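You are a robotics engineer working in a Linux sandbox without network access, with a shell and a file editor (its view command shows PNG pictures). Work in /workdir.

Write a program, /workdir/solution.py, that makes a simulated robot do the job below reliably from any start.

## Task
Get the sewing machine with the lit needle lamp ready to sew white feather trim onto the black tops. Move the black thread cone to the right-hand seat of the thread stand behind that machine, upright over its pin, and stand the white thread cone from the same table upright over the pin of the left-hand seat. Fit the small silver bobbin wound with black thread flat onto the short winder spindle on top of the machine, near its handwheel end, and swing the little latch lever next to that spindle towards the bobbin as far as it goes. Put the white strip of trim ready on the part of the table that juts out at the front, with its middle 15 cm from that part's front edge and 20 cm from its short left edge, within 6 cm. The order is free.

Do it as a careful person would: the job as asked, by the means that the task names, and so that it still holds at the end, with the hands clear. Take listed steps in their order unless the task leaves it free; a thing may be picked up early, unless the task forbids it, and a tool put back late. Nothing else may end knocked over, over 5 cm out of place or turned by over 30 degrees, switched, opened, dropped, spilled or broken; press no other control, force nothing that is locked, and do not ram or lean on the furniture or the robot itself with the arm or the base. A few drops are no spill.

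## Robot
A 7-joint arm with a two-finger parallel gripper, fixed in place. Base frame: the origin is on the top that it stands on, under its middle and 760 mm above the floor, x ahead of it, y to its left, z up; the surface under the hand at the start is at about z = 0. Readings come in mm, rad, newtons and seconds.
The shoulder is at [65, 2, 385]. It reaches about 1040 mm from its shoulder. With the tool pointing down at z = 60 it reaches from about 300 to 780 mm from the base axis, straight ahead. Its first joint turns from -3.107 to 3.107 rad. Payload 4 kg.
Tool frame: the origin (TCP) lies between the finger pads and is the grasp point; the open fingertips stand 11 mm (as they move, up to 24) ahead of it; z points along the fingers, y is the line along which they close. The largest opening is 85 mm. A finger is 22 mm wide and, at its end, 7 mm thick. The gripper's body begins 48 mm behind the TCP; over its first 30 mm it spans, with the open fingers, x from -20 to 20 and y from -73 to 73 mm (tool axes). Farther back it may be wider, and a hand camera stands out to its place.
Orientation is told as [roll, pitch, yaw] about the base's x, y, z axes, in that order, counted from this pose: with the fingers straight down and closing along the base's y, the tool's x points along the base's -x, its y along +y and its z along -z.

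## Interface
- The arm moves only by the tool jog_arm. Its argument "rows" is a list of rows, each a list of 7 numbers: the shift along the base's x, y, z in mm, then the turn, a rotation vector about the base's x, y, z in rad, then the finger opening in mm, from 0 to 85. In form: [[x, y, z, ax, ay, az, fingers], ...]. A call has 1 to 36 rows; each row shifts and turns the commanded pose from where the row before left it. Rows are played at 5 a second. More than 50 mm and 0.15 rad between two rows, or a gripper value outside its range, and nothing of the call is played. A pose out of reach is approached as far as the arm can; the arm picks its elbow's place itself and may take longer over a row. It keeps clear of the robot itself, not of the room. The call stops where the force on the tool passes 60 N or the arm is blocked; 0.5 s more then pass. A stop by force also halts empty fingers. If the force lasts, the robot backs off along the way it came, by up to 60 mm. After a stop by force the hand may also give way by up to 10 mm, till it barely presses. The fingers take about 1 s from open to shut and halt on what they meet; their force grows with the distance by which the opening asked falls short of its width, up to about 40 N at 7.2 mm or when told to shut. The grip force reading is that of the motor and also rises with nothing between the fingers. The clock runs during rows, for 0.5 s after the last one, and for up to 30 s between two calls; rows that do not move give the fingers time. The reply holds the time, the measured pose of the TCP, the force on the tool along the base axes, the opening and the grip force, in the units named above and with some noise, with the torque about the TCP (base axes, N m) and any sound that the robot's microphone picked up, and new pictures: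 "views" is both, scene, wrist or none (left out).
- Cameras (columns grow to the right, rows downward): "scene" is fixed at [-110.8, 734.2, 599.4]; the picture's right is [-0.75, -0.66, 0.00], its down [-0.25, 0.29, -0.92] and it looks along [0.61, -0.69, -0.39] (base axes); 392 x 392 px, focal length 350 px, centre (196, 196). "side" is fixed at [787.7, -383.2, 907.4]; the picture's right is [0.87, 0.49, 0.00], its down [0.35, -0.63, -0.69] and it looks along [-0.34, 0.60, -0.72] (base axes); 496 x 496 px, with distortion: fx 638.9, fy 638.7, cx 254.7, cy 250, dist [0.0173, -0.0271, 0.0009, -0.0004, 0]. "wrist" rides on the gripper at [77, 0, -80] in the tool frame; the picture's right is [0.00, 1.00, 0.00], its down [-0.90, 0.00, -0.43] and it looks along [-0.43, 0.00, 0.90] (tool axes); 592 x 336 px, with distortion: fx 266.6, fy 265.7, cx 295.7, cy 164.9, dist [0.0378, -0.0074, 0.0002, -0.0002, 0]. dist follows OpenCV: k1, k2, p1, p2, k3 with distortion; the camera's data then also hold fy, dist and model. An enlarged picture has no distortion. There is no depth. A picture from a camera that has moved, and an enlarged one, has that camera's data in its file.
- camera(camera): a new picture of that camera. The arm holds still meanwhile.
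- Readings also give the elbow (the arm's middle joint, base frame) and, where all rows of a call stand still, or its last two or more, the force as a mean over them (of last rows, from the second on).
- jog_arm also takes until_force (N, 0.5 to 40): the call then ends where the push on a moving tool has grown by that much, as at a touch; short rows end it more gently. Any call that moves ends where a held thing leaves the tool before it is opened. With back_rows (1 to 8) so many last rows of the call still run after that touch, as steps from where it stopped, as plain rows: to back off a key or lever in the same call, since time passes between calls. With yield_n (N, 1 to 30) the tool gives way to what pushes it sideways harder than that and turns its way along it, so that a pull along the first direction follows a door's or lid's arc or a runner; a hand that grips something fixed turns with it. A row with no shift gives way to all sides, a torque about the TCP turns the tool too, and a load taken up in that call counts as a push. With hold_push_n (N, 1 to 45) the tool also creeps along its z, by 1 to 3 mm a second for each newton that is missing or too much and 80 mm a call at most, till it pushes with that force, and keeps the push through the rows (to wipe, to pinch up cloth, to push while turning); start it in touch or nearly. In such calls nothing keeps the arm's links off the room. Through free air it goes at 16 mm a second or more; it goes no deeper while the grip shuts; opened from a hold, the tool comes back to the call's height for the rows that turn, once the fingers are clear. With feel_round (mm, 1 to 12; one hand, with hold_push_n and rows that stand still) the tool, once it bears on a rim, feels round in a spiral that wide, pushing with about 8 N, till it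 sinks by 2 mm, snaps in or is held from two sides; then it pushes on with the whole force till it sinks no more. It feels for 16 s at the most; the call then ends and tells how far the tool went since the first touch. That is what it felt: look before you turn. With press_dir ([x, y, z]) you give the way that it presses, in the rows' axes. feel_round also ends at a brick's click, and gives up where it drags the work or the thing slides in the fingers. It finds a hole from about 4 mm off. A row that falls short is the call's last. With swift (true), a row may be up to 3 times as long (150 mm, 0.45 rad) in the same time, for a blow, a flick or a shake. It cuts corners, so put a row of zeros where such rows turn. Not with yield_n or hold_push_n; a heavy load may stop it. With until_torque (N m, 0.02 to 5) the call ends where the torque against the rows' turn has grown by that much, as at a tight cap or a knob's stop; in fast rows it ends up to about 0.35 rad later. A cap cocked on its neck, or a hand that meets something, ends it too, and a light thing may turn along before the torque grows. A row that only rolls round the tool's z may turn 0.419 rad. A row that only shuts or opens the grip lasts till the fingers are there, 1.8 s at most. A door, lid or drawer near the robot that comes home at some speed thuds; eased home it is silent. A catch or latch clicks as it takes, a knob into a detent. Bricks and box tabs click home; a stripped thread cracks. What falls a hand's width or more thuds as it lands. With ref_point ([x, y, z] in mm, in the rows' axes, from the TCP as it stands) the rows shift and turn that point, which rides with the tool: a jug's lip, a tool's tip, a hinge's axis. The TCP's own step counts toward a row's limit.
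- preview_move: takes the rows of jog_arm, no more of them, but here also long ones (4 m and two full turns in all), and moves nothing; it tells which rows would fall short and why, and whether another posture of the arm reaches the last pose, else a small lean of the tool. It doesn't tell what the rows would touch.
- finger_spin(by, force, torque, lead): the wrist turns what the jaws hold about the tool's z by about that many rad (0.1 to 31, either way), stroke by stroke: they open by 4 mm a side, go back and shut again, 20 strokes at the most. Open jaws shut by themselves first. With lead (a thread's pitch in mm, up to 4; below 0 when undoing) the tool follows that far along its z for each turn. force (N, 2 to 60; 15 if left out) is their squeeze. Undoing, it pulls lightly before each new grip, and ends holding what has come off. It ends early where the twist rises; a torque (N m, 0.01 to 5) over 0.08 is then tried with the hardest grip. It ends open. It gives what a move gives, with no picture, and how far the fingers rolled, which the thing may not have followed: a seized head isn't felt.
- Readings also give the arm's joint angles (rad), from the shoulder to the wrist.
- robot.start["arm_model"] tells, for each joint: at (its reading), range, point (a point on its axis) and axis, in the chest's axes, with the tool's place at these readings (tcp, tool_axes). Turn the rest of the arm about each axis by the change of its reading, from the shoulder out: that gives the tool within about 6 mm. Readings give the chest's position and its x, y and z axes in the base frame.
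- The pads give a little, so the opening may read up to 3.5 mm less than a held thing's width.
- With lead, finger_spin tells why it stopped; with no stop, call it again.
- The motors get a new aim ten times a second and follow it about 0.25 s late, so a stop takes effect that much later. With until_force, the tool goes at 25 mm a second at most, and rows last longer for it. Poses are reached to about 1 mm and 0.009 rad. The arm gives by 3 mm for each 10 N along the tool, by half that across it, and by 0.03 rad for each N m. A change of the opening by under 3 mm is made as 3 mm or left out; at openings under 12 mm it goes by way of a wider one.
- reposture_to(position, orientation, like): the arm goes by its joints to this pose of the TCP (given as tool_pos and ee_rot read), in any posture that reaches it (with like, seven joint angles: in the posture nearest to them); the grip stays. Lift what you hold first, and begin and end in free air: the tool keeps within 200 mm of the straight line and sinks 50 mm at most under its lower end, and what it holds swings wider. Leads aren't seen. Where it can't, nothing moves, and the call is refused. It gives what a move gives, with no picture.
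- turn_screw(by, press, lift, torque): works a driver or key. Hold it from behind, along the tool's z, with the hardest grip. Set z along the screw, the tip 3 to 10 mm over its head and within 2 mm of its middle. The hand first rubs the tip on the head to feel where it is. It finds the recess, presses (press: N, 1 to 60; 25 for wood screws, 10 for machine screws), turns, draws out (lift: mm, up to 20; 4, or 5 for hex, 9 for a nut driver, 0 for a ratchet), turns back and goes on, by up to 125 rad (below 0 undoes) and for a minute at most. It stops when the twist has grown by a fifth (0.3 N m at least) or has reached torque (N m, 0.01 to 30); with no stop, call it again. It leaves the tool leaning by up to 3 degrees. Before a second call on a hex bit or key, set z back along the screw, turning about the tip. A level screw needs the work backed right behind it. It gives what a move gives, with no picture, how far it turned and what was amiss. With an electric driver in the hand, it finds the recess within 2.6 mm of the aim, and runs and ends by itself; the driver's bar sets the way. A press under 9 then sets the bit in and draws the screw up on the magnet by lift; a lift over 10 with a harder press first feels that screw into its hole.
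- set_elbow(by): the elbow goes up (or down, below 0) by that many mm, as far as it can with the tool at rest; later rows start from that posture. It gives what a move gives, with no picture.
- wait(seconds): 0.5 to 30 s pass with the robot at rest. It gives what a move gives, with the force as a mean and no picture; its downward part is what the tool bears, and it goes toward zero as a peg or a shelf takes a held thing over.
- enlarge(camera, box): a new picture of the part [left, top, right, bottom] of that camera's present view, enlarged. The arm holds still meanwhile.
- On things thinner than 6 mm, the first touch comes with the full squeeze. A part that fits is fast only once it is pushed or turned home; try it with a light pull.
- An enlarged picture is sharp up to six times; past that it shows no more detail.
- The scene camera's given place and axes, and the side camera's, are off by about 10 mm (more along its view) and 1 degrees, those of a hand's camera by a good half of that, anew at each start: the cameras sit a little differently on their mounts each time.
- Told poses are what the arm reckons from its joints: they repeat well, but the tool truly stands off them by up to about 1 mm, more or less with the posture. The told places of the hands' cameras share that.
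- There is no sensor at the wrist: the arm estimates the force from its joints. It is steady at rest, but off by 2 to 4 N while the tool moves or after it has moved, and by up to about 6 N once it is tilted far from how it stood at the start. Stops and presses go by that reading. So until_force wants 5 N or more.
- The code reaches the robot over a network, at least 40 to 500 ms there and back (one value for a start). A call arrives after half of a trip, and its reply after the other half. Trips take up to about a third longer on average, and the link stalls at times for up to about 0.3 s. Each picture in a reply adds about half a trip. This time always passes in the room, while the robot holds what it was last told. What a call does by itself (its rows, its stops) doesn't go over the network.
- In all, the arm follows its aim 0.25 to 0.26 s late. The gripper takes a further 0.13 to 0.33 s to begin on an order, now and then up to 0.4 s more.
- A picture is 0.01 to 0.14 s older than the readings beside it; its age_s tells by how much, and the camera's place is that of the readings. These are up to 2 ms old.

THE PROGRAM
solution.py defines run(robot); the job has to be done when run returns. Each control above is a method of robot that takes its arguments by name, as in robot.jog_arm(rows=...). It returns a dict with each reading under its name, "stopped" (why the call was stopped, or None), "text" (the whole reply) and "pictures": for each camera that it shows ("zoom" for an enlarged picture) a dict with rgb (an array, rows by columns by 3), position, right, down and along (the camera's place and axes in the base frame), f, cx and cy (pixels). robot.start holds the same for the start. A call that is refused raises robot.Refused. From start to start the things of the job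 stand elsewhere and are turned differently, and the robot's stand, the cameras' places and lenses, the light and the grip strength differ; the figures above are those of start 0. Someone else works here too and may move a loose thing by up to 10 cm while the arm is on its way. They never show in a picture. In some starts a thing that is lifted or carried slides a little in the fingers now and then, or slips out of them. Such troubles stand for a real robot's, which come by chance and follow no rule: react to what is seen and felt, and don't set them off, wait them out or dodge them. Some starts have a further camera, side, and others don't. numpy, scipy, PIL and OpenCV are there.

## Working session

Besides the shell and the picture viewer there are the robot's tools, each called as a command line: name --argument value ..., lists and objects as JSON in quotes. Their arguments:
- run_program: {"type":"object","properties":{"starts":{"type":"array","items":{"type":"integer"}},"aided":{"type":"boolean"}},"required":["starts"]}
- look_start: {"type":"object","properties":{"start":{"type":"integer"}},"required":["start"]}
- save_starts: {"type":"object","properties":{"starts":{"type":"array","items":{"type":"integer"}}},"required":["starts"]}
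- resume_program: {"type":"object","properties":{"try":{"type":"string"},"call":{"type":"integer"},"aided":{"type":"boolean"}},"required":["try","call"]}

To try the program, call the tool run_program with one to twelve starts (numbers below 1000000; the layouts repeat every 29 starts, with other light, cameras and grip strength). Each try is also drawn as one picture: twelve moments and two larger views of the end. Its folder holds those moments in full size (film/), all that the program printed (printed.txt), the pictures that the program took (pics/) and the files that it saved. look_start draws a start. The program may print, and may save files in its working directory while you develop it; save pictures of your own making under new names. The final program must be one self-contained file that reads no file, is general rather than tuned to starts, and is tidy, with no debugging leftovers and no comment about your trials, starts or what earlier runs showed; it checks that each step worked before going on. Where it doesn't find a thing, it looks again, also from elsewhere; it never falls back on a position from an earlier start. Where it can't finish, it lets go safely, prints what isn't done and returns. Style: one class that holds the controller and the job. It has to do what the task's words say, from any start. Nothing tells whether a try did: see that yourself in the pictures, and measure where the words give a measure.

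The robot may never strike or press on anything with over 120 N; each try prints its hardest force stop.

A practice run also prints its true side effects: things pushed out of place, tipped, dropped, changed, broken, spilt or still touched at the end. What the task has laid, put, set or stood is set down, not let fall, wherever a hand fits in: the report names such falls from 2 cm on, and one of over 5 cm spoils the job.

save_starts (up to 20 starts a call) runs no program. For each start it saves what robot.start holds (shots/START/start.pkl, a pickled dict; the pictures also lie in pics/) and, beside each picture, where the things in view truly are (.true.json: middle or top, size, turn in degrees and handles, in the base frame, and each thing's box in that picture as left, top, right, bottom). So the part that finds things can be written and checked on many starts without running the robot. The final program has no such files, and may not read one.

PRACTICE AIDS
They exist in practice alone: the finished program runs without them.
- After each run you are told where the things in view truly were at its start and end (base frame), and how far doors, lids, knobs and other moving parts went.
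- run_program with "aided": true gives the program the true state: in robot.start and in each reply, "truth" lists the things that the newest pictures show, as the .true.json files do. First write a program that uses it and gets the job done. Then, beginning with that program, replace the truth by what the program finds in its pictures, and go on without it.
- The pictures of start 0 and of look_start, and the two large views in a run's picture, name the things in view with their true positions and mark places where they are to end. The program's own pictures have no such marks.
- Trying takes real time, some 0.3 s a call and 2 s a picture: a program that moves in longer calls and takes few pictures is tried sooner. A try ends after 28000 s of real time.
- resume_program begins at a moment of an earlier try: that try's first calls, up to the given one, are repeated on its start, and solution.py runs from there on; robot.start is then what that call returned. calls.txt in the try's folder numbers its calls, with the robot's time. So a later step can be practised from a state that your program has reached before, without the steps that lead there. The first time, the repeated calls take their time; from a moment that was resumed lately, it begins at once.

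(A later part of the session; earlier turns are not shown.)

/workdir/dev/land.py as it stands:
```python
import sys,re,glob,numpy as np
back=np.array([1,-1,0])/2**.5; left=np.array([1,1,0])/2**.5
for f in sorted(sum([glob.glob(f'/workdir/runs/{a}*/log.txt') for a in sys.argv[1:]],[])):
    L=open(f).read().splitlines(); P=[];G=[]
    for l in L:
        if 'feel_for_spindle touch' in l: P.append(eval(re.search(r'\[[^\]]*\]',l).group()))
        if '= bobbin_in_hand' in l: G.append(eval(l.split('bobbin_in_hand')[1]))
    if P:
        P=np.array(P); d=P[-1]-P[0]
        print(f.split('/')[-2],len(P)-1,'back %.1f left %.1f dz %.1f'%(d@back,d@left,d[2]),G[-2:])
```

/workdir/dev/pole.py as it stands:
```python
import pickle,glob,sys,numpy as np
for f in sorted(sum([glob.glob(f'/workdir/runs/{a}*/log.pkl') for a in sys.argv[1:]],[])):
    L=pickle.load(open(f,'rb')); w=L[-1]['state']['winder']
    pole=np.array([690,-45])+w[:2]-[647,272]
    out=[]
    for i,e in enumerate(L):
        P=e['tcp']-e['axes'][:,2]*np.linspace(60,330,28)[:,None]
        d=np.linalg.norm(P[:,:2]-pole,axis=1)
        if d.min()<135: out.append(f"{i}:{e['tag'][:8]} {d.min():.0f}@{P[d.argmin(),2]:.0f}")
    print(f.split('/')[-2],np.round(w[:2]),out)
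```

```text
truly, at the end (base frame, mm): thread cone middle [585.0, -69.0, 318.0], turned -135.0 degrees; thread stand second seat top [583.0, -67.0, 260.0], turned -135.0 degrees; thread cone middle [727.0, 31.0, 318.0], turned 54.0 degrees; thread stand first seat top [725.0, 32.0, 260.0], turned -135.0 degrees; bobbin middle [647.0, 273.0, 231.0], turned -113.0 degrees; winder spindle top [647.0, 272.0, 226.0], turned -135.0 degrees; bobbin winder latch middle [635.0, 251.0, 233.0], turned to 26.0 degrees (shut 0.0, open 26.0); feather trim middle [459.0, 414.0, 1.0], its own corners [[373.0, 321.0, 1.0], [560.0, 490.0, 1.0], [538.0, 510.0, 1.0], [355.0, 345.0, 1.0]], 100% lying open; sewing table front strip top [134.0, 120.0, 0.0], turned -135.0 degrees; sew button middle [606.0, 321.0, 176.0], slid to -0.0 (shut 0.0, open 3.0); needle lamp button middle [585.0, 300.0, 176.0], slid to -0.0 (shut 0.0, open 3.0); power switch middle [561.0, 277.0, 176.0], turned to 14.0 degrees (shut -14.0, open 14.0); winder spindle middle [647.0, 272.0, 225.0], turned to 11.3 degrees (shut 0.0, open 360.0); stitch length dial middle [582.0, 295.0, 98.0], turned to 0.0 degrees (shut -90.0, open 90.0); handwheel middle [547.0, 172.0, 150.0], turned to 0.0 degrees (shut 0.0, open 360.0); reverse lever middle [552.0, 297.0, 56.0], turned to -0.0 degrees (shut 0.0, open 24.0)
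truly, parts that move: bobbin winder latch turns from 0 (shut) to 26 (open) degrees: 0 at the start, 0 to 26 on the way, 26 at the end; power switch turns from -14 (shut) to 14 (open) degrees: 14 at the start, 14 to 14 on the way, 14 at the end; winder spindle turns from 0 (shut) to 360 (open) degrees: 0 at the start, 0 to 11.3 on the way, 11.3 at the end; needle lamp button slides from 0 (shut) to 3 (open) mm: -0 at the start, -0 to -0 on the way, -0 at the end; handwheel turns from 0 (shut) to 360 (open) degrees: 0 at the start, 0 to 0 on the way, 0 at the end; sew button slides from 0 (shut) to 3 (open) mm: -0 at the start, -0 to -0 on the way, -0 at the end; stitch length dial turns from -90 (shut) to 90 (open) degrees: 0 at the start, 0 to 0 on the way, 0 at the end; pre-tension knob turns from 0 (shut) to 180 (open) degrees: 90 at the start, 90 to 90 on the way, 90 at the end
the white cone: the cone is no longer where it was
the white cone: it slipped out of the fingers
The machine is ready.
 284.0 mount [-3.2  4.7  0.7] [0.3 0.1 0.5] winder [647.2 274.  227.4] seats {'right': [584.2, -66.5, 260.4], 'left': [725.4, 33.4, 260.8]} cpu 10

start 141: the program ran to its end; ended at 220 s after 156 calls; force stops 0; side effects: none; picture: runs/054_start141/film.png
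truly, at the start (base frame, mm): thread cone middle [760.0, 67.0, 318.0], turned -135.0 degrees; thread stand second seat top [619.0, -32.0, 260.0], turned -135.0 degrees; thread cone middle [431.0, 345.0, 58.0], turned -129.0 degrees; thread stand first seat top [760.0, 67.0, 260.0], turned -135.0 degrees; bobbin middle [535.0, 351.0, 5.0], turned 158.0 degrees; winder spindle top [682.0, 308.0, 226.0], turned -135.0 degrees; bobbin winder latch middle [664.0, 283.0, 233.0], turned to 0.0 degrees (shut 0.0, open 26.0); feather trim middle [248.0, 177.0, 1.0], its own corners [[149.0, 257.0, 1.0], [332.0, 82.0, 2.0], [350.0, 105.0, 1.0], [172.0, 276.0, 1.0]], 100% lying open; sewing table front strip top [170.0, 156.0, 0.0], turned -135.0 degrees; power switch middle [596.0, 312.0, 176.0], turned to 14.0 degrees (shut -14.0, open 14.0); handwheel middle [582.0, 207.0, 150.0], turned to 0.0 degrees (shut 0.0, open 360.0); needle lamp button middle [621.0, 335.0, 176.0], slid to -0.0 (shut 0.0, open 3.0); winder spindle middle [682.0, 308.0, 225.0], turned to 0.0 degrees (shut 0.0, open 360.0); sew button middle [641.0, 356.0, 176.0], slid to -0.0 (shut 0.0, open 3.0)
truly, at the end (base frame, mm): thread cone middle [619.0, -34.0, 318.0], turned -135.0 degrees; thread stand second seat top [619.0, -32.0, 260.0], turned -135.0 degrees; thread cone middle [762.0, 66.0, 318.0], turned -128.0 degrees; thread stand first seat top [760.0, 67.0, 260.0], turned -135.0 degrees; bobbin middle [683.0, 307.0, 231.0], turned 157.0 degrees; winder spindle top [682.0, 308.0, 226.0], turned -135.0 degrees; bobbin winder latch middle [670.0, 286.0, 233.0], turned to 26.0 degrees (shut 0.0, open 26.0); feather trim middle [495.0, 450.0, 1.0], its own corners [[411.0, 355.0, 1.0],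 [594.0, 529.0, 1.0], [571.0, 549.0, 1.0], [393.0, 379.0, 1.0]], 100% lying open; sewing table front strip top [170.0, 156.0, 0.0], turned -135.0 degrees; power switch middle [596.0, 312.0, 176.0], turned to 14.0 degrees (shut -14.0, open 14.0); needle lamp button middle [621.0, 335.0, 176.0], slid to -0.0 (shut 0.0, open 3.0); sew button middle [641.0, 356.0, 176.0], slid to -0.0 (shut 0.0, open 3.0); winder spindle middle [682.0, 308.0, 225.0], turned to -10.6 degrees (shut 0.0, open 360.0); handwheel middle [582.0, 207.0, 150.0], turned to 0.0 degrees (shut 0.0, open 360.0); stitch length dial middle [617.0, 331.0, 98.0], turned to 0.0 degrees (shut -90.0, open 90.0); reverse lever middle [588.0, 332.0, 56.0], turned to -0.0 degrees (shut 0.0, open 24.0)
truly, parts that move: bobbin winder latch turns from 0 (shut) to 26 (open) degrees: 0 at the start, 0 to 26 on the way, 26 at the end; power switch turns from -14 (shut) to 14 (open) degrees: 14 at the start, 14 to 14 on the way, 14 at the end; handwheel turns from 0 (shut) to 360 (open) degrees: 0 at the start, 0 to 0 on the way, 0 at the end; needle lamp button slides from 0 (shut) to 3 (open) mm: -0 at the start, -0 to -0 on the way, -0 at the end; winder spindle turns from 0 (shut) to 360 (open) degrees: 0 at the start, -10.6 to 0 on the way, -10.6 at the end; sew button slides from 0 (shut) to 3 (open) mm: -0 at the start, -0 to -0 on the way, -0 at the end; stitch length dial turns from -90 (shut) to 90 (open) degrees: 0 at the start, 0 to 0 on the way, 0 at the end; pre-tension knob turns from 0 (shut) to 180 (open) degrees: 90 at the start, 90 to 90 on the way, 90 at the end
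The machine is ready.
 220.1 mount [ 0.9 -1.2  4.2] [-0.2  0.1 -0.2] winder [683.1 307.4 227.3] seats {'right': [619.3, -32.4, 260.3], 'left': [760.7, 66.9, 261.0]} cpu 10

start 142: the program ran to its end; ended at 252 s after 178 calls; force stops 0; side effects: none; picture: runs/054_start142/film.png
truly, at the start (base frame, mm): thread cone middle [725.0, 32.0, 318.0], turned -135.0 degrees; thread stand second seat top [583.0, -67.0, 260.0], turned -135.0 degrees; thread cone middle [389.0, 245.0, 58.0], turned 58.0 degrees; thread stand first seat top [725.0, 32.0, 260.0], turned -135.0 degrees; bobbin middle [436.0, 336.0, 5.0], turned 30.0 degrees; winder spindle top [647.0, 272.0, 226.0], turned -135.0 degrees; bobbin winder latch middle [629.0, 248.0, 233.0], turned to 0.0 degrees (shut 0.0, open 26.0); feather trim middle [212.0, 141.0, 1.0], its own corners [[114.0, 222.0, 1.0], [296.0, 46.0, 2.0], [315.0, 70.0, 1.0], [137.0, 241.0, 1.0]], 100% lying open; sewing table front strip top [134.0, 120.0, 0.0], turned -135.0 degrees; handwheel middle [547.0, 172.0, 150.0], turned to 0.0 degrees (shut 0.0, open 360.0)
truly, at the end (base frame, mm): thread cone middle [581.0, -66.0, 318.0], turned -130.0 degrees; thread stand second seat top [583.0, -67.0, 260.0], turned -135.0 degrees; thread cone middle [726.0, 31.0, 318.0], turned 58.0 degrees; thread stand first seat top [725.0, 32.0, 260.0], turned -135.0 degrees; bobbin middle [647.0, 273.0, 231.0], turned 22.0 degrees; winder spindle top [647.0, 272.0, 226.0], turned -135.0 degrees; bobbin winder latch middle [635.0, 251.0, 233.0], turned to 26.0 degrees (shut 0.0, open 26.0); feather trim middle [459.0, 412.0, 1.0], its own corners [[374.0, 318.0, 1.0], [559.0, 489.0, 1.0], [536.0, 509.0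, 1.0], [356.0, 342.0, 1.0]], 100% lying open; sewing table front strip top [134.0, 120.0, 0.0], turned -135.0 degrees; sew button middle [606.0, 321.0, 176.0], slid to -0.0 (shut 0.0, open 3.0); needle lamp button middle [585.0, 300.0, 176.0], slid to -0.0 (shut 0.0, open 3.0); power switch middle [561.0, 277.0, 176.0], turned to 14.0 degrees (shut -14.0, open 14.0); winder spindle middle [647.0, 272.0, 225.0], turned to 4.3 degrees (shut 0.0, open 360.0); stitch length dial middle [582.0, 295.0, 98.0], turned to 0.0 degrees (shut -90.0, open 90.0); pre-tension knob middle [760.0, 462.0, 188.0], turned to 90.0 degrees (shut 0.0, open 180.0); handwheel middle [547.0, 172.0, 150.0], turned to 0.0 degrees (shut 0.0, open 360.0)
truly, parts that move: bobbin winder latch turns from 0 (shut) to 26 (open) degrees: 0 at the start, 0 to 26 on the way, 26 at the end; handwheel turns from 0 (shut) to 360 (open) degrees: 0 at the start, 0 to 0 on the way, 0 at the end; power switch turns from -14 (shut) to 14 (open) degrees: 14 at the start, 14 to 14 on the way, 14 at the end; winder spindle turns from 0 (shut) to 360 (open) degrees: 0 at the start, 0 to 4.3 on the way, 4.3 at the end; needle lamp button slides from 0 (shut) to 3 (open) mm: -0 at the start, -0 to -0 on the way, -0 at the end; sew button slides from 0 (shut) to 3 (open) mm: -0 at the start, -0 to -0 on the way, -0 at the end; stitch length dial turns from -90 (shut) to 90 (open) degrees: 0 at the start, 0 to 0 on the way, 0 at the end; reverse lever turns from 0 (shut) to 24 (open) degrees: -0 at the start, -0 to -0 on the way, -0 at the end
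the black cone: it slipped out of the fingers
The machine is ready.
 251.8 mount [  6.   -2.1 -12.2] [0.1 0.4 0.6] winder [648.1 271.6 227.5] seats {'right': [584.5, -68.4, 260.5], 'left': [726.3, 30.8, 260.6]} cpu 10

start 143: the program ran to its end; ended at 259 s after 155 calls; force stops 0; side effects: none; picture: runs/054_start143/film.png
truly, at the start (base frame, mm): thread cone middle [725.0, 32.0, 318.0], turned -135.0 degrees; thread stand second seat top [583.0, -67.0, 260.0], turned -135.0 degrees; thread cone middle [278.0, 376.0, 58.0], turned 102.0 degrees; thread stand first seat top [725.0, 32.0, 260.0], turned -135.0 degrees; bobbin middle [457.0, 296.0, 5.0], turned 93.0 degrees; winder spindle top [647.0, 272.0, 226.0], turned -135.0 degrees; bobbin winder latch middle [629.0, 248.0, 233.0], turned to 0.0 degrees (shut 0.0, open 26.0); feather trim middle [212.0, 141.0, 1.0], its own corners [[114.0, 222.0, 1.0], [296.0, 46.0, 2.0], [315.0, 70.0, 1.0], [137.0, 241.0, 1.0]], 100% lying open; sewing table front strip top [134.0, 120.0, 0.0], turned -135.0 degrees
truly, at the end (base frame, mm): thread cone middle [584.0, -68.0, 318.0], turned -135.0 degrees; thread stand second seat top [583.0, -67.0, 260.0], turned -135.0 degrees; thread cone middle [726.0, 30.0, 318.0], turned 102.0 degrees; thread stand first seat top [725.0, 32.0, 260.0], turned -135.0 degrees; bobbin middle [647.0, 272.0, 231.0], turned 94.0 degrees; winder spindle top [647.0, 272.0, 226.0], turned -135.0 degrees; bobbin winder latch middle [635.0, 251.0, 233.0], turned to 26.0 degrees (shut 0.0, open 26.0); feather trim middle [457.0, 415.0, 1.0], its own corners [[374.0, 319.0, 1.0], [555.0, 495.0, 1.0], [532.0, 514.0, 1.0], [355.0, 343.0, 1.0]], 100% lying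 open; sewing table front strip top [134.0, 120.0, 0.0], turned -135.0 degrees; sew button middle [606.0, 321.0, 176.0], slid to -0.0 (shut 0.0, open 3.0); needle lamp button middle [585.0, 300.0, 176.0], slid to -0.0 (shut 0.0, open 3.0); power switch middle [561.0, 277.0, 176.0], turned to 14.0 degrees (shut -14.0, open 14.0); winder spindle middle [647.0, 272.0, 225.0], turned to 0.8 degrees (shut 0.0, open 360.0); stitch length dial middle [582.0, 295.0, 98.0], turned to 0.0 degrees (shut -90.0, open 90.0); pre-tension knob middle [760.0, 462.0, 188.0], turned to 90.0 degrees (shut 0.0, open 180.0); handwheel middle [547.0, 172.0, 150.0], turned to 0.0 degrees (shut 0.0, open 360.0)
truly, parts that move: bobbin winder latch turns from 0 (shut) to 26 (open) degrees: 0 at the start, 0 to 26 on the way, 26 at the end; power switch turns from -14 (shut) to 14 (open) degrees: 14 at the start, 14 to 14 on the way, 14 at the end; handwheel turns from 0 (shut) to 360 (open) degrees: 0 at the start, 0 to 0 on the way, 0 at the end; winder spindle turns from 0 (shut) to 360 (open) degrees: 0 at the start, 0 to 0.8 on the way, 0.8 at the end; needle lamp button slides from 0 (shut) to 3 (open) mm: -0 at the start, -0 to -0 on the way, -0 at the end; sew button slides from 0 (shut) to 3 (open) mm: -0 at the start, -0 to -0 on the way, -0 at the end; stitch length dial turns from -90 (shut) to 90 (open) degrees: 0 at the start, 0 to 0 on the way, 0 at the end; pre-tension knob turns from 0 (shut) to 180 (open) degrees: 90 at the start, 90 to 90 on the way, 90 at the end
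The machine is ready.
 258.1 mount [0.  6.3 0.9] [0.1 0.1 0.4] winder [646.3 273.4 226.4] seats {'right': [582.7, -66.5, 258.7], 'left': [724.0, 33.1, 259.4]} cpu 10

start 144: the program ran to its end; ended at 243 s after 162 calls; force stops 0; side effects: none; picture: runs/054_start144/film.png
truly, at the start (base frame, mm): thread cone middle [725.0, 32.0, 318.0], turned -135.0 degrees; thread stand second seat top [583.0, -67.0, 260.0], turned -135.0 degrees; thread cone middle [390.0, 242.0, 58.0], turned 51.0 degrees; thread stand first seat top [725.0, 32.0, 260.0], turned -135.0 degrees; bobbin middle [477.0, 289.0, 5.0], turned 76.0 degrees; winder spindle top [647.0, 272.0, 226.0], turned -135.0 degrees; bobbin winder latch middle [629.0, 248.0, 233.0], turned to 0.0 degrees (shut 0.0, open 26.0); feather trim middle [212.0, 141.0, 1.0], its own corners [[114.0, 222.0, 1.0], [296.0, 46.0, 2.0], [315.0, 70.0, 1.0], [137.0, 241.0, 1.0]], 100% lying open; sewing table front strip top [134.0, 120.0, 0.0], turned -135.0 degrees
truly, at the end (base frame, mm): thread cone middle [584.0, -66.0, 318.0], turned -135.0 degrees; thread stand second seat top [583.0, -67.0, 260.0], turned -135.0 degrees; thread cone middle [726.0, 30.0, 318.0], turned 52.0 degrees; thread stand first seat top [725.0, 32.0, 260.0], turned -135.0 degrees; bobbin middle [647.0, 273.0, 231.0], turned 66.0 degrees; winder spindle top [647.0, 272.0, 226.0], turned -135.0 degrees; bobbin winder latch middle [635.0, 251.0, 233.0], turned to 26.0 degrees (shut 0.0, open 26.0); feather trim middle [456.0, 410.0, 1.0], its own corners [[366.0, 324.0, 1.0], [565.0, 470.0, 1.0], [547.0, 494.0, 1.0], [349.0, 349.0, 1.0]], 100% lying open; sewing table front strip top [134.0, 120.0,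 0.0], turned -135.0 degrees; sew button middle [606.0, 321.0, 176.0], slid to -0.0 (shut 0.0, open 3.0); needle lamp button middle [585.0, 300.0, 176.0], slid to -0.0 (shut 0.0, open 3.0); power switch middle [561.0, 277.0, 176.0], turned to 14.0 degrees (shut -14.0, open 14.0); winder spindle middle [647.0, 272.0, 225.0], turned to -3.2 degrees (shut 0.0, open 360.0); stitch length dial middle [582.0, 295.0, 98.0], turned to 0.0 degrees (shut -90.0, open 90.0); pre-tension knob middle [760.0, 462.0, 188.0], turned to 90.0 degrees (shut 0.0, open 180.0); handwheel middle [547.0, 172.0, 150.0], turned to 0.0 degrees (shut 0.0, open 360.0)
truly, parts that move: bobbin winder latch turns from 0 (shut) to 26 (open) degrees: 0 at the start, 0 to 26 on the way, 26 at the end; power switch turns from -14 (shut) to 14 (open) degrees: 14 at the start, 14 to 14 on the way, 14 at the end; winder spindle turns from 0 (shut) to 360 (open) degrees: 0 at the start, -3.2 to 0 on the way, -3.2 at the end; needle lamp button slides from 0 (shut) to 3 (open) mm: -0 at the start, -0 to -0 on the way, -0 at the end; handwheel turns from 0 (shut) to 360 (open) degrees: 0 at the start, 0 to 0 on the way, 0 at the end; sew button slides from 0 (shut) to 3 (open) mm: -0 at the start, -0 to -0 on the way, -0 at the end; stitch length dial turns from -90 (shut) to 90 (open) degrees: 0 at the start, 0 to 0 on the way, 0 at the end; reverse lever turns from 0 (shut) to 24 (open) degrees: -0 at the start, -0 to -0 on the way, -0 at the end
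The machine is ready.
 242.7 mount [ 1.6 -7.6  3.3] [-0.3  0.7 -0.2] winder [647.1 272.7 227.1] seats {'right': [582.5, -67.0, 260.7], 'left': [724.9, 31.4, 259.7]} cpu 10

start 145: the program ran to its end; ended at 226 s after 159 calls; force stops 0; side effects: none; picture: runs/054_start145/film.png
truly, at the start (base frame, mm): thread cone middle [725.0, 32.0, 318.0], turned -135.0 degrees; thread stand second seat top [583.0, -67.0, 260.0], turned -135.0 degrees; thread cone middle [310.0, 304.0, 58.0], turned 16.0 degrees; thread stand first seat top [725.0, 32.0, 260.0], turned -135.0 degrees; bobbin middle [371.0, 415.0, 5.0], turned -125.0 degrees; winder spindle top [647.0, 272.0, 226.0], turned -135.0 degrees; bobbin winder latch middle [629.0, 248.0, 233.0], turned to 0.0 degrees (shut 0.0, open 26.0); feather trim middle [212.0, 141.0, 1.0], its own corners [[114.0, 222.0, 1.0], [296.0, 46.0, 2.0], [315.0, 70.0, 1.0], [137.0, 241.0, 1.0]], 100% lying open; sewing table front strip top [134.0, 120.0, 0.0], turned -135.0 degrees
truly, at the end (base frame, mm): thread cone middle [586.0, -70.0, 318.0], turned -135.0 degrees; thread stand second seat top [583.0, -67.0, 260.0], turned -135.0 degrees; thread cone middle [725.0, 33.0, 318.0], turned 16.0 degrees; thread stand first seat top [725.0, 32.0, 260.0], turned -135.0 degrees; bobbin middle [647.0, 273.0, 231.0], turned -125.0 degrees; winder spindle top [647.0, 272.0, 226.0], turned -135.0 degrees; bobbin winder latch middle [635.0, 251.0, 233.0], turned to 26.0 degrees (shut 0.0, open 26.0); feather trim middle [456.0, 414.0, 1.0], its own corners [[370.0, 321.0, 1.0], [556.0, 491.0, 1.0], [534.0, 511.0, 1.0], [352.0, 346.0, 1.0]], 100% lying open; sewing table front strip top [134.0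, 120.0, 0.0], turned -135.0 degrees; sew button middle [606.0, 321.0, 176.0], slid to -0.0 (shut 0.0, open 3.0); needle lamp button middle [585.0, 300.0, 176.0], slid to -0.0 (shut 0.0, open 3.0); power switch middle [561.0, 277.0, 176.0], turned to 14.0 degrees (shut -14.0, open 14.0); winder spindle middle [647.0, 272.0, 225.0], turned to 6.2 degrees (shut 0.0, open 360.0); stitch length dial middle [582.0, 295.0, 98.0], turned to 0.0 degrees (shut -90.0, open 90.0); pre-tension knob middle [760.0, 462.0, 188.0], turned to 90.0 degrees (shut 0.0, open 180.0); handwheel middle [547.0, 172.0, 150.0], turned to 0.0 degrees (shut 0.0, open 360.0)
truly, parts that move: bobbin winder latch turns from 0 (shut) to 26 (open) degrees: 0 at the start, 0 to 26 on the way, 26 at the end; power switch turns from -14 (shut) to 14 (open) degrees: 14 at the start, 14 to 14 on the way, 14 at the end; handwheel turns from 0 (shut) to 360 (open) degrees: 0 at the start, 0 to 0 on the way, 0 at the end; winder spindle turns from 0 (shut) to 360 (open) degrees: 0 at the start, 0 to 7.3 on the way, 6.2 at the end; needle lamp button slides from 0 (shut) to 3 (open) mm: -0 at the start, -0 to -0 on the way, -0 at the end; sew button slides from 0 (shut) to 3 (open) mm: -0 at the start, -0 to -0 on the way, -0 at the end; stitch length dial turns from -90 (shut) to 90 (open) degrees: 0 at the start, 0 to 0 on the way, 0 at the end; pre-tension knob turns from 0 (shut) to 180 (open) degrees: 90 at the start, 90 to 90 on the way, 90 at the end
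The machine is ready.
 226.2 mount [ 0.6 -3.6  2.8] [-0.5  0.   0.2] winder [646.6 272.7 227. ] seats {'right': [582.9, -67.3, 259.7], 'left': [723.9, 32.7, 261.0]} cpu 10

start 146: the program ran to its end; ended at 228 s after 154 calls; force stops 0; side effects: none; picture: runs/054_start146/film.png
truly, at the start (base frame, mm): thread cone middle [725.0, 32.0, 318.0], turned -135.0 degrees; thread stand second seat top [583.0, -67.0, 260.0], turned -135.0 degrees; thread cone middle [320.0, 383.0, 58.0], turned -109.0 degrees; thread stand first seat top [725.0, 32.0, 260.0], turned -135.0 degrees; bobbin middle [486.0, 301.0, 5.0], turned -51.0 degrees; winder spindle top [647.0, 272.0, 226.0], turned -135.0 degrees; bobbin winder latch middle [629.0, 248.0, 233.0], turned to 0.0 degrees (shut 0.0, open 26.0); feather trim middle [212.0, 141.0, 1.0], its own corners [[114.0, 222.0, 1.0], [296.0, 46.0, 2.0], [315.0, 70.0, 1.0], [137.0, 241.0, 1.0]], 100% lying open; sewing table front strip top [134.0, 120.0, 0.0], turned -135.0 degrees; handwheel middle [547.0, 172.0, 150.0], turned to 0.0 degrees (shut 0.0, open 360.0); winder spindle middle [647.0, 272.0, 225.0], turned to 0.0 degrees (shut 0.0, open 360.0); power switch middle [561.0, 277.0, 176.0], turned to 14.0 degrees (shut -14.0, open 14.0); needle lamp button middle [585.0, 300.0, 176.0], slid to -0.0 (shut 0.0, open 3.0); sew button middle [606.0, 321.0, 176.0], slid to -0.0 (shut 0.0, open 3.0); stitch length dial middle [582.0, 295.0, 98.0], turned to 0.0 degrees (shut -90.0, open 90.0)
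truly, at the end (base frame, mm): thread cone middle [585.0, -68.0, 318.0], turned -135.0 degrees; thread stand second seat top [583.0, -67.0, 260.0], turned -135.0 degrees; thread cone middle [726.0, 32.0, 318.0], turned -110.0 degrees; thread stand first seat top [725.0, 32.0, 260.0], turned -135.0 degrees; bobbin middle [647.0, 273.0, 231.0], turned -51.0 degrees; winder spindle top [647.0, 272.0, 226.0], turned -135.0 degrees; bobbin winder latch middle [635.0, 251.0, 233.0], turned to 26.0 degrees (shut 0.0, open 26.0); feather trim middle [455.0, 413.0, 1.0], its own corners [[370.0, 320.0, 1.0], [556.0, 490.0, 1.0], [533.0, 510.0, 1.0], [352.0, 344.0, 1.0]], 100% lying open; sewing table front strip top [134.0, 120.0, 0.0], turned -135.0 degrees; sew button middle [606.0, 321.0, 176.0], slid to -0.0 (shut 0.0, open 3.0); needle lamp button middle [585.0, 300.0, 176.0], slid to -0.0 (shut 0.0, open 3.0); power switch middle [561.0, 277.0, 176.0], turned to 14.0 degrees (shut -14.0, open 14.0); winder spindle middle [647.0, 272.0, 225.0], turned to 2.8 degrees (shut 0.0, open 360.0); stitch length dial middle [582.0, 295.0, 98.0], turned to 0.0 degrees (shut -90.0, open 90.0); pre-tension knob middle [760.0, 462.0, 188.0], turned to 90.0 degrees (shut 0.0, open 180.0); handwheel middle [547.0, 172.0, 150.0], turned to 0.0 degrees (shut 0.0, open 360.0)
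truly, parts that move: bobbin winder latch turns from 0 (shut) to 26 (open) degrees: 0 at the start, 0 to 26 on the way, 26 at the end; handwheel turns from 0 (shut) to 360 (open) degrees: 0 at the start, 0 to 0 on the way, 0 at the end; winder spindle turns from 0 (shut) to 360 (open) degrees: 0 at the start, 0 to 2.8 on the way, 2.8 at the end; power switch turns from -14 (shut) to 14 (open) degrees: 14 at the start, 14 to 14 on the way, 14 at the end; needle lamp button slides from 0 (shut) to 3 (open) mm: -0 at the start, -0 to -0 on the way, -0 at the end; sew button slides from 0 (shut) to 3 (open) mm: -0 at the start, -0 to -0 on the way, -0 at the end; stitch length dial turns from -90 (shut) to 90 (open) degrees: 0 at the start, 0 to 0 on the way, 0 at the end; pre-tension knob turns from 0 (shut) to 180 (open) degrees: 90 at the start, 90 to 90 on the way, 90 at the end
The machine is ready.
 227.8 mount [-0.6  0.3 -4.8] [ 0.2 -0.1 -0.2] winder [646.8 272.7 226.9] seats {'right': [582.1, -66.4, 260.9], 'left': [724.1, 32.2, 259.8]} cpu 10

start 147: the program ran to its end; ended at 247 s after 166 calls; force stops 0; side effects: none; picture: runs/054_start147/film.png
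truly, at the start (base frame, mm): thread cone middle [725.0, 32.0, 318.0], turned -135.0 degrees; thread stand second seat top [583.0, -67.0, 260.0], turned -135.0 degrees; thread cone middle [335.0, 345.0, 58.0], turned -144.0 degrees; thread stand first seat top [725.0, 32.0, 260.0], turned -135.0 degrees; bobbin middle [469.0, 345.0, 5.0], turned 52.0 degrees; winder spindle top [647.0, 272.0, 226.0], turned -135.0 degrees; bobbin winder latch middle [629.0, 248.0, 233.0], turned to 0.0 degrees (shut 0.0, open 26.0); feather trim middle [212.0, 141.0, 1.0], its own corners [[114.0, 222.0, 1.0], [296.0, 46.0, 2.0], [315.0, 70.0, 1.0], [137.0, 241.0, 1.0]], 100% lying open; sewing table front strip top [134.0, 120.0, 0.0], turned -135.0 degrees; winder spindle middle [647.0, 272.0, 225.0], turned to 0.0 degrees (shut 0.0, open 360.0); power switch middle [561.0, 277.0, 176.0], turned to 14.0 degrees (shut -14.0, open 14.0); handwheel middle [547.0, 172.0, 150.0], turned to 0.0 degrees (shut 0.0, open 360.0); needle lamp button middle [585.0, 300.0, 176.0], slid to -0.0 (shut 0.0, open 3.0); sew button middle [606.0, 321.0, 176.0], slid to -0.0 (shut 0.0, open 3.0)
truly, at the end (base frame, mm): thread cone middle [585.0, -68.0, 318.0], turned -134.0 degrees; thread stand second seat top [583.0, -67.0, 260.0], turned -135.0 degrees; thread cone middle [728.0, 31.0, 318.0], turned -144.0 degrees; thread stand first seat top [725.0, 32.0, 260.0], turned -135.0 degrees; bobbin middle [647.0, 273.0, 231.0], turned 53.0 degrees; winder spindle top [647.0, 272.0, 226.0], turned -135.0 degrees; bobbin winder latch middle [635.0, 251.0, 233.0], turned to 26.0 degrees (shut 0.0, open 26.0); feather trim middle [458.0, 416.0, 1.0], its own corners [[373.0, 321.0, 1.0], [557.0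, 494.0, 1.0], [535.0, 514.0, 1.0], [355.0, 345.0, 1.0]], 100% lying open; sewing table front strip top [134.0, 120.0, 0.0], turned -135.0 degrees; sew button middle [606.0, 321.0, 176.0], slid to -0.0 (shut 0.0, open 3.0); needle lamp button middle [585.0, 300.0, 176.0], slid to -0.0 (shut 0.0, open 3.0); power switch middle [561.0, 277.0, 176.0], turned to 14.0 degrees (shut -14.0, open 14.0); winder spindle middle [647.0, 272.0, 225.0], turned to 6.6 degrees (shut 0.0, open 360.0); stitch length dial middle [582.0, 295.0, 98.0], turned to 0.0 degrees (shut -90.0, open 90.0); pre-tension knob middle [760.0, 462.0, 188.0], turned to 90.0 degrees (shut 0.0, open 180.0); handwheel middle [547.0, 172.0, 150.0], turned to 0.0 degrees (shut 0.0, open 360.0)
truly, parts that move: bobbin winder latch turns from 0 (shut) to 26 (open) degrees: 0 at the start, 0 to 26 on the way, 26 at the end; winder spindle turns from 0 (shut) to 360 (open) degrees: 0 at the start, 0 to 6.6 on the way, 6.6 at the end; power switch turns from -14 (shut) to 14 (open) degrees: 14 at the start, 14 to 14 on the way, 14 at the end; handwheel turns from 0 (shut) to 360 (open) degrees: 0 at the start, 0 to 0 on the way, 0 at the end; needle lamp button slides from 0 (shut) to 3 (open) mm: -0 at the start, -0 to -0 on the way, -0 at the end; sew button slides from 0 (shut) to 3 (open) mm: -0 at the start, -0 to -0 on the way, -0 at the end; stitch length dial turns from -90 (shut) to 90 (open) degrees: 0 at the start, 0 to 0 on the way, 0 at the end; pre-tension knob turns from 0 (shut) to 180 (open) degrees: 90 at the start, 90 to 90 on the way, 90 at the end
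The machine is ready.
 246.9 mount [ -0.1  -0.8 -10.2] [ 0.  -0.4 -0.1] winder [648.2 272.2 227.2] seats {'right': [584.0, -67.3, 260.3], 'left': [725.9, 31.8, 260.1]} cpu 11

start 148: the program ran to its end; ended at 259 s after 183 calls; force stops 0; side effects: none; picture: runs/054_start148/film.png
truly, at the start (base frame, mm): thread cone middle [760.0, 67.0, 318.0], turned -135.0 degrees; thread stand second seat top [619.0, -32.0, 260.0], turned -135.0 degrees; thread cone middle [329.0, 369.0, 58.0], turned -154.0 degrees; thread stand first seat top [760.0, 67.0, 260.0], turned -135.0 degrees; bobbin middle [531.0, 361.0, 5.0], turned -138.0 degrees; winder spindle top [682.0, 308.0, 226.0], turned -135.0 degrees; bobbin winder latch middle [664.0, 283.0, 233.0], turned to 0.0 degrees (shut 0.0, open 26.0); feather trim middle [247.0, 177.0, 1.0], its own corners [[149.0, 257.0, 1.0], [332.0, 82.0, 2.0], [350.0, 106.0, 1.0], [172.0, 276.0, 1.0]], 100% lying open; sewing table front strip top [170.0, 156.0, 0.0], turned -135.0 degrees
truly, at the end (base frame, mm): thread cone middle [619.0, -33.0, 318.0], turned -135.0 degrees; thread stand second seat top [619.0, -32.0, 260.0], turned -135.0 degrees; thread cone middle [761.0, 66.0, 318.0], turned -151.0 degrees; thread stand first seat top [760.0, 67.0, 260.0], turned -135.0 degrees; bobbin middle [682.0, 308.0, 231.0], turned -157.0 degrees; winder spindle top [682.0, 308.0, 226.0], turned -135.0 degrees; bobbin winder latch middle [670.0, 286.0, 233.0], turned to 26.0 degrees (shut 0.0, open 26.0); feather trim middle [490.0, 449.0, 1.0], its own corners [[403.0, 357.0, 1.0], [592.0, 523.0, 1.0], [570.0, 544.0, 1.0], [386.0, 382.0, 1.0]], 100% lying open; sewing table front strip top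 [170.0, 156.0, 0.0], turned -135.0 degrees; power switch middle [596.0, 312.0, 176.0], turned to 14.0 degrees (shut -14.0, open 14.0); needle lamp button middle [621.0, 335.0, 176.0], slid to -0.0 (shut 0.0, open 3.0); sew button middle [641.0, 356.0, 176.0], slid to -0.0 (shut 0.0, open 3.0); winder spindle middle [682.0, 308.0, 225.0], turned to 2.1 degrees (shut 0.0, open 360.0); handwheel middle [582.0, 207.0, 150.0], turned to 0.0 degrees (shut 0.0, open 360.0); stitch length dial middle [617.0, 331.0, 98.0], turned to 0.0 degrees (shut -90.0, open 90.0); reverse lever middle [588.0, 332.0, 56.0], turned to -0.0 degrees (shut 0.0, open 24.0)
truly, parts that move: bobbin winder latch turns from 0 (shut) to 26 (open) degrees: 0 at the start, 0 to 26 on the way, 26 at the end; power switch turns from -14 (shut) to 14 (open) degrees: 14 at the start, 14 to 14 on the way, 14 at the end; handwheel turns from 0 (shut) to 360 (open) degrees: 0 at the start, 0 to 0 on the way, 0 at the end; winder spindle turns from 0 (shut) to 360 (open) degrees: 0 at the start, 0 to 2.9 on the way, 2.1 at the end; needle lamp button slides from 0 (shut) to 3 (open) mm: -0 at the start, -0 to -0 on the way, -0 at the end; sew button slides from 0 (shut) to 3 (open) mm: -0 at the start, -0 to -0 on the way, -0 at the end; stitch length dial turns from -90 (shut) to 90 (open) degrees: 0 at the start, 0 to 0 on the way, 0 at the end; pre-tension knob turns from 0 (shut) to 180 (open) degrees: 90 at the start, 90 to 90 on the way, 90 at the end
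the white cone: it slipped out of the fingers
the bobbin: it is no longer where it was
The machine is ready.
 259.3 mount [ 8.7 -1.6 11.6] [ 0.8 -0.2  0.1] winder [682.  308.2 226.8] seats {'right': [617.9, -31.7, 260.2], 'left': [759.4, 67.8, 260.5]} cpu 13
```

```bash
cd /workdir; cp -r src dev/bak/src_054; python dev/land.py 054; python dev/pole.py 054 | cut -c1-150; grep -c blocked runs/054*/log.txt | grep -v ":0"; for s in 139 147 144; do echo == $s; grep "sight_spindle\|feel_for_spindle\|= bobbin_in " runs/054_start$s/log.txt | tail -22 | cut -c1-235 | sed 's/the force on the tool changed by as much as was ask//'; done
```

```text
054_start137 3 back 0.6 left -0.7 dz -10.9 [[0.9, 0.72, 26.98]]
054_start138 0 back 0.0 left 0.0 dz 0.0 [[1.93, -0.26, 26.95]]
054_start139 5 back -0.3 left -0.7 dz -11.3 [[2.94, -0.67, 25.23]]
054_start140 2 back 0.8 left 0.6 dz -11.1 [[-0.34, 0.74, 28.18]]
054_start141 1 back -0.7 left -0.1 dz -11.0 [[1.66, 0.01, 26.53]]
054_start142 1 back 0.8 left -0.1 dz -10.9 [[0.02, -0.35, 27.43]]
054_start143 0 back 0.0 left 0.0 dz 0.0 [[0.23, 0.97, 28.77]]
054_start144 2 back -0.8 left -0.6 dz -10.7 [[0.26, 0.32, 27.82]]
054_start145 1 back 0.6 left 0.3 dz -11.0 [[0.75, -0.25, 27.13]]
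054_start146 0 back 0.0 left 0.0 dz 0.0 [[1.76, 0.61, 27.69]]
054_start147 3 back 1.4 left -0.6 dz -11.1 [[1.41, 0.62, 26.92]]
054_start148 0 back 0.0 left 0.0 dz 0.0 [[2.45, 0.8, 26.23]]
054_start137 [647. 273.] ['16:look_at_ 124@502', '17:pick_con 98@463', '31:look_at_ 122@504']
054_start138 [682. 308.] ['16:look_at_ 123@503', '17:pick_con 98@461', '28:look_at_ 122@504']
054_start139 [647. 273.] ['16:look_at_ 121@503', '17:pick_con 100@464', '28:look_at_ 122@505']
054_start140 [647. 274.] ['16:look_at_ 122@504', '17:pick_con 99@463', '20:measure_ 135@498', '34:look_at_ 122@505']
054_start141 [683. 307.] ['16:look_at_ 123@503', '17:pick_con 98@462', '20:measure_ 134@498', '28:look_at_ 123@505']
054_start142 [648. 272.] ['16:look_at_ 122@505', '17:pick_con 99@463', '19:look_at_ 122@502', '20:pick_con 103@465', '23:measure_ 134@498', '35:look_a
054_start143 [646. 273.] ['16:look_at_ 123@503', '17:pick_con 99@461', '28:look_at_ 122@502']
054_start144 [647. 273.] ['16:look_at_ 123@504', '17:pick_con 99@462', '28:look_at_ 121@503']
054_start145 [647. 273.] ['16:look_at_ 122@504', '17:pick_con 98@461', '20:measure_ 135@495', '28:look_at_ 122@503']
054_start146 [647. 273.] ['16:look_at_ 123@504', '17:pick_con 98@461', '28:look_at_ 121@503']
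054_start147 [648. 272.] ['16:look_at_ 121@502', '17:pick_con 101@465', '20:measure_ 134@495', '28:look_at_ 123@504']
054_start148 [682. 308.] ['16:look_at_ 122@502', '17:pick_con 100@464', '31:look_at_ 122@505']
== 139
 212.5   . fit_bobbin feel_for_spindle [646.0, 275.9, 268.4] w 19.2    [('bobbin', [647.0, 274.0, 245.0], 1)] q 0.6 0.9 0.4 0.9 -0.1 1.3 2.0
 215.3   . feel_for_spindle touch [646.1, 275.6, 265.2] w 19.2 stopped in row 9: e   [('bobbin', [647.0, 274.0, 242.0], 1)] q 0.6 0.9 0.4 0.9 -0.1 1.3 2.0
 216.4   . sight_spindle move [644.7, 274.9, 284.7] w 19.2    [('bobbin', [646.0, 273.0, 261.0], 1)] q 0.6 0.9 0.3 0.9 -0.1 1.3 2.0
 216.4 PIC 52 sight_spindle
 216.4 = bobbin_in {'top': [646.65, 271.97, 266.64], 'by_size': [644.77, 273.84, 269.18]}
 218.0   . fit_bobbin feel_for_spindle [645.4, 275.0, 269.9] w 19.2    [('bobbin', [646.0, 274.0, 246.0], 1)] q 0.6 0.9 0.3 0.9 -0.1 1.3 2.0
 220.7   . feel_for_spindle touch [645.8, 275.2, 265.1] w 19.2 stopped in row 9: e   [('bobbin', [646.0, 274.0, 242.0], 0)] q 0.6 0.9 0.3 0.9 -0.1 1.3 2.0
 221.8   . sight_spindle move [644.0, 275.4, 285.0] w 19.2    [('bobbin', [645.0, 274.0, 261.0], 0)] q 0.6 0.9 0.3 0.9 -0.1 1.3 2.0
 221.8 PIC 53 sight_spindle
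 221.8 = bobbin_in {'top': [645.65, 272.66, 267.04], 'by_size': [644.22, 274.1, 269.0]}
 223.6   . fit_bobbin feel_for_spindle [645.3, 274.9, 269.4] w 19.2    [('bobbin', [646.0, 273.0, 246.0], 1)] q 0.6 0.9 0.3 0.9 -0.1 1.3 2.0
 226.4   . feel_for_spindle touch [645.8, 274.9, 264.9] w 19.2 stopped in row 10:    [('bobbin', [647.0, 273.0, 242.0], 1)] q 0.6 0.9 0.3 0.9 -0.1 1.3 2.0
 227.6   . sight_spindle move [644.8, 274.5, 285.3] w 19.2    [('bobbin', [646.0, 273.0, 262.0], 1)] q 0.6 0.9 0.3 0.9 -0.1 1.4 2.0
 227.6 PIC 54 sight_spindle
 227.6 = bobbin_in {'top': [645.77, 272.65, 267.54], 'by_size': [644.71, 273.74, 269.01]}
 229.3   . fit_bobbin feel_for_spindle [645.4, 274.8, 268.7] w 19.2    [('bobbin', [646.0, 273.0, 245.0], 1)] q 0.6 0.9 0.3 0.9 -0.1 1.3 1.9
 232.1   . feel_for_spindle touch [645.7, 274.7, 264.2] w 19.2 stopped in row 9: e   [('bobbin', [646.0, 273.0, 241.0], 1)] q 0.6 0.9 0.3 0.9 -0.1 1.3 1.9
 233.2   . sight_spindle move [645.2, 273.7, 284.3] w 19.2    [('bobbin', [646.0, 272.0, 261.0], 1)] q 0.6 0.9 0.3 0.9 -0.1 1.3 2.0
 233.2 PIC 55 sight_spindle
 233.2 = bobbin_in {'top': [645.69, 272.74, 267.24], 'by_size': [644.96, 273.47, 268.24]}
 234.8   . fit_bobbin feel_for_spindle [646.6, 274.0, 269.1] w 19.2    [('bobbin', [647.0, 272.0, 246.0], 1)] q 0.6 0.9 0.3 0.9 -0.1 1.3 2.0
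 239.8   . feel_for_spindle touch [646.5, 274.1, 253.9] w 19.2 stopped in row 20:    [('bobbin', [647.0, 273.0, 231.0], 0)] q 0.6 0.9 0.3 0.9 -0.1 1.3 1.9
== 147
 136.0 = bobbin_in {'top': [471.5, 343.77, 9.0], 'by_size': [471.83, 343.43, 8.46]}
 142.3 = bobbin_in {'top': [471.92, 344.03, 33.47], 'by_size': [471.17, 344.78, 34.54]}
 150.8   . sight_spindle move [646.0, 273.8, 284.7] w 20.6    [('bobbin', [647.0, 273.0, 262.0], 0)] q 0.6 0.9 0.4 0.9 -0.1 1.3 2.0
 150.8 PIC 40 sight_spindle
 150.8 = bobbin_in {'top': [648.34, 272.57, 266.84], 'by_size': [648.62, 272.3, 266.46]}
 152.0   . fit_bobbin feel_for_spindle [645.4, 274.3, 270.0] w 20.6    [('bobbin', [646.0, 274.0, 247.0], 0)] q 0.6 0.9 0.3 0.9 -0.1 1.3 2.0
 154.8   . feel_for_spindle touch [645.6, 274.6, 264.8] w 20.6 stopped in row 11:    [('bobbin', [646.0, 274.0, 242.0], 0)] q 0.6 0.9 0.3 0.9 -0.1 1.3 2.0
 156.4   . sight_spindle move [645.1, 273.1, 284.2] w 20.6    [('bobbin', [646.0, 273.0, 261.0], 0)] q 0.6 0.9 0.3 0.9 -0.1 1.3 2.0
 156.4 PIC 41 sight_spindle
 156.4 = bobbin_in {'top': [647.36, 272.27, 266.55], 'by_size': [647.63, 271.99, 266.16]}
 157.6   . fit_bobbin feel_for_spindle [645.6, 273.5, 269.2] w 20.6    [('bobbin', [646.0, 273.0, 246.0], 0)] q 0.6 0.9 0.3 0.9 -0.1 1.3 2.0
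 160.1   . feel_for_spindle touch [645.4, 273.8, 264.9] w 20.6 stopped in row 9: e   [('bobbin', [646.0, 273.0, 242.0], 0)] q 0.6 0.9 0.3 0.9 -0.1 1.3 2.0
 161.1   . sight_spindle move [646.3, 272.5, 284.4] w 20.6    [('bobbin', [647.0, 272.0, 261.0], 0)] q 0.6 0.9 0.3 0.9 -0.1 1.3 2.0
 161.1 PIC 42 sight_spindle
 161.1 = bobbin_in {'top': [648.45, 270.94, 266.65], 'by_size': [647.81, 271.57, 267.56]}
 162.2   . fit_bobbin feel_for_spindle [645.6, 274.0, 269.5] w 20.6    [('bobbin', [647.0, 273.0, 246.0], 1)] q 0.6 0.9 0.3 0.9 -0.1 1.3 2.0
 164.7   . feel_for_spindle touch [645.3, 274.0, 264.7] w 20.6 stopped in row 9: e   [('bobbin', [646.0, 273.0, 242.0], 0)] q 0.6 0.9 0.3 0.9 -0.1 1.3 2.0
 165.7   . sight_spindle move [646.0, 273.2, 284.9] w 20.6    [('bobbin', [647.0, 272.0, 262.0], 0)] q 0.6 0.9 0.3 0.9 -0.1 1.3 2.0
 165.7 PIC 43 sight_spindle
 165.7 = bobbin_in {'top': [648.03, 272.25, 267.35], 'by_size': [648.2, 272.08, 267.11]}
 166.8   . fit_bobbin feel_for_spindle [646.4, 272.7, 269.2] w 20.6    [('bobbin', [647.0, 272.0, 246.0], 0)] q 0.6 0.9 0.3 0.9 -0.1 1.3 2.0
 171.4   . feel_for_spindle touch [646.2, 273.2, 253.7] w 20.6 stopped in row 20:    [('bobbin', [647.0, 273.0, 231.0], 0)] q 0.6 0.9 0.3 0.9 -0.1 1.3 2.0
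== 144
 128.0 = bobbin_in None
 128.0 = bobbin_in None
 128.0 = bobbin_in None
 132.9 = bobbin_in {'top': [475.83, 287.89, 9.0], 'by_size': [479.83, 283.86, -56.04]}
 137.4 = bobbin_in {'top': [477.64, 288.33, 9.0], 'by_size': [476.85, 289.15, 10.57]}
 140.2 = bobbin_in {'top': [478.22, 288.22, 9.0], 'by_size': [477.24, 289.22, 10.36]}
 146.8 = bobbin_in None
 153.9   . sight_spindle move [644.4, 275.9, 285.6] w 20.4    [('bobbin', [646.0, 274.0, 262.0], 0)] q 0.6 0.9 0.4 0.9 -0.2 1.3 2.0
 153.9 PIC 40 sight_spindle
 153.9 = bobbin_in {'top': [647.58, 273.39, 267.02], 'by_size': [646.39, 274.61, 268.48]}
 155.1   . fit_bobbin feel_for_spindle [645.8, 273.7, 268.6] w 20.4    [('bobbin', [647.0, 272.0, 246.0], 0)] q 0.6 0.9 0.4 0.9 -0.2 1.3 2.0
 157.6   . feel_for_spindle touch [645.8, 274.1, 264.0] w 20.4 stopped in row 9: e   [('bobbin', [647.0, 272.0, 241.0], 0)] q 0.6 0.9 0.4 0.9 -0.2 1.3 2.0
 158.4   . sight_spindle move [645.1, 273.5, 284.0] w 20.4    [('bobbin', [647.0, 272.0, 261.0], 0)] q 0.6 0.9 0.4 0.9 -0.1 1.3 2.0
 158.4 PIC 41 sight_spindle
 158.4 = bobbin_in {'top': [647.58, 272.64, 267.1], 'by_size': [647.12, 273.12, 267.66]}
 159.5   . fit_bobbin feel_for_spindle [644.9, 274.5, 269.4] w 20.4    [('bobbin', [647.0, 273.0, 246.0], 0)] q 0.6 0.9 0.3 0.9 -0.1 1.3 2.0
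 162.1   . feel_for_spindle touch [645.1, 274.3, 264.3] w 19.6 stopped in row 9: e   [('bobbin', [647.0, 273.0, 242.0], 1)] q 0.6 0.9 0.3 0.9 -0.1 1.3 2.0
 162.9   . sight_spindle move [644.8, 273.4, 284.1] w 19.6    [('bobbin', [646.0, 272.0, 261.0], 1)] q 0.6 0.9 0.3 0.9 -0.1 1.3 2.0
 162.9 PIC 42 sight_spindle
 162.9 = bobbin_in {'top': [647.03, 272.34, 266.9], 'by_size': [646.16, 273.24, 267.96]}
 164.2   . fit_bobbin feel_for_spindle [644.3, 274.0, 268.8] w 19.6    [('bobbin', [646.0, 272.0, 246.0], 1)] q 0.6 0.9 0.3 0.9 -0.1 1.3 2.0
 169.1   . feel_for_spindle touch [644.8, 274.3, 253.3] w 19.6 stopped in row 21:    [('bobbin', [647.0, 273.0, 231.0], 1)] q 0.6 0.9 0.3 0.9 -0.1 1.3 2.0
```

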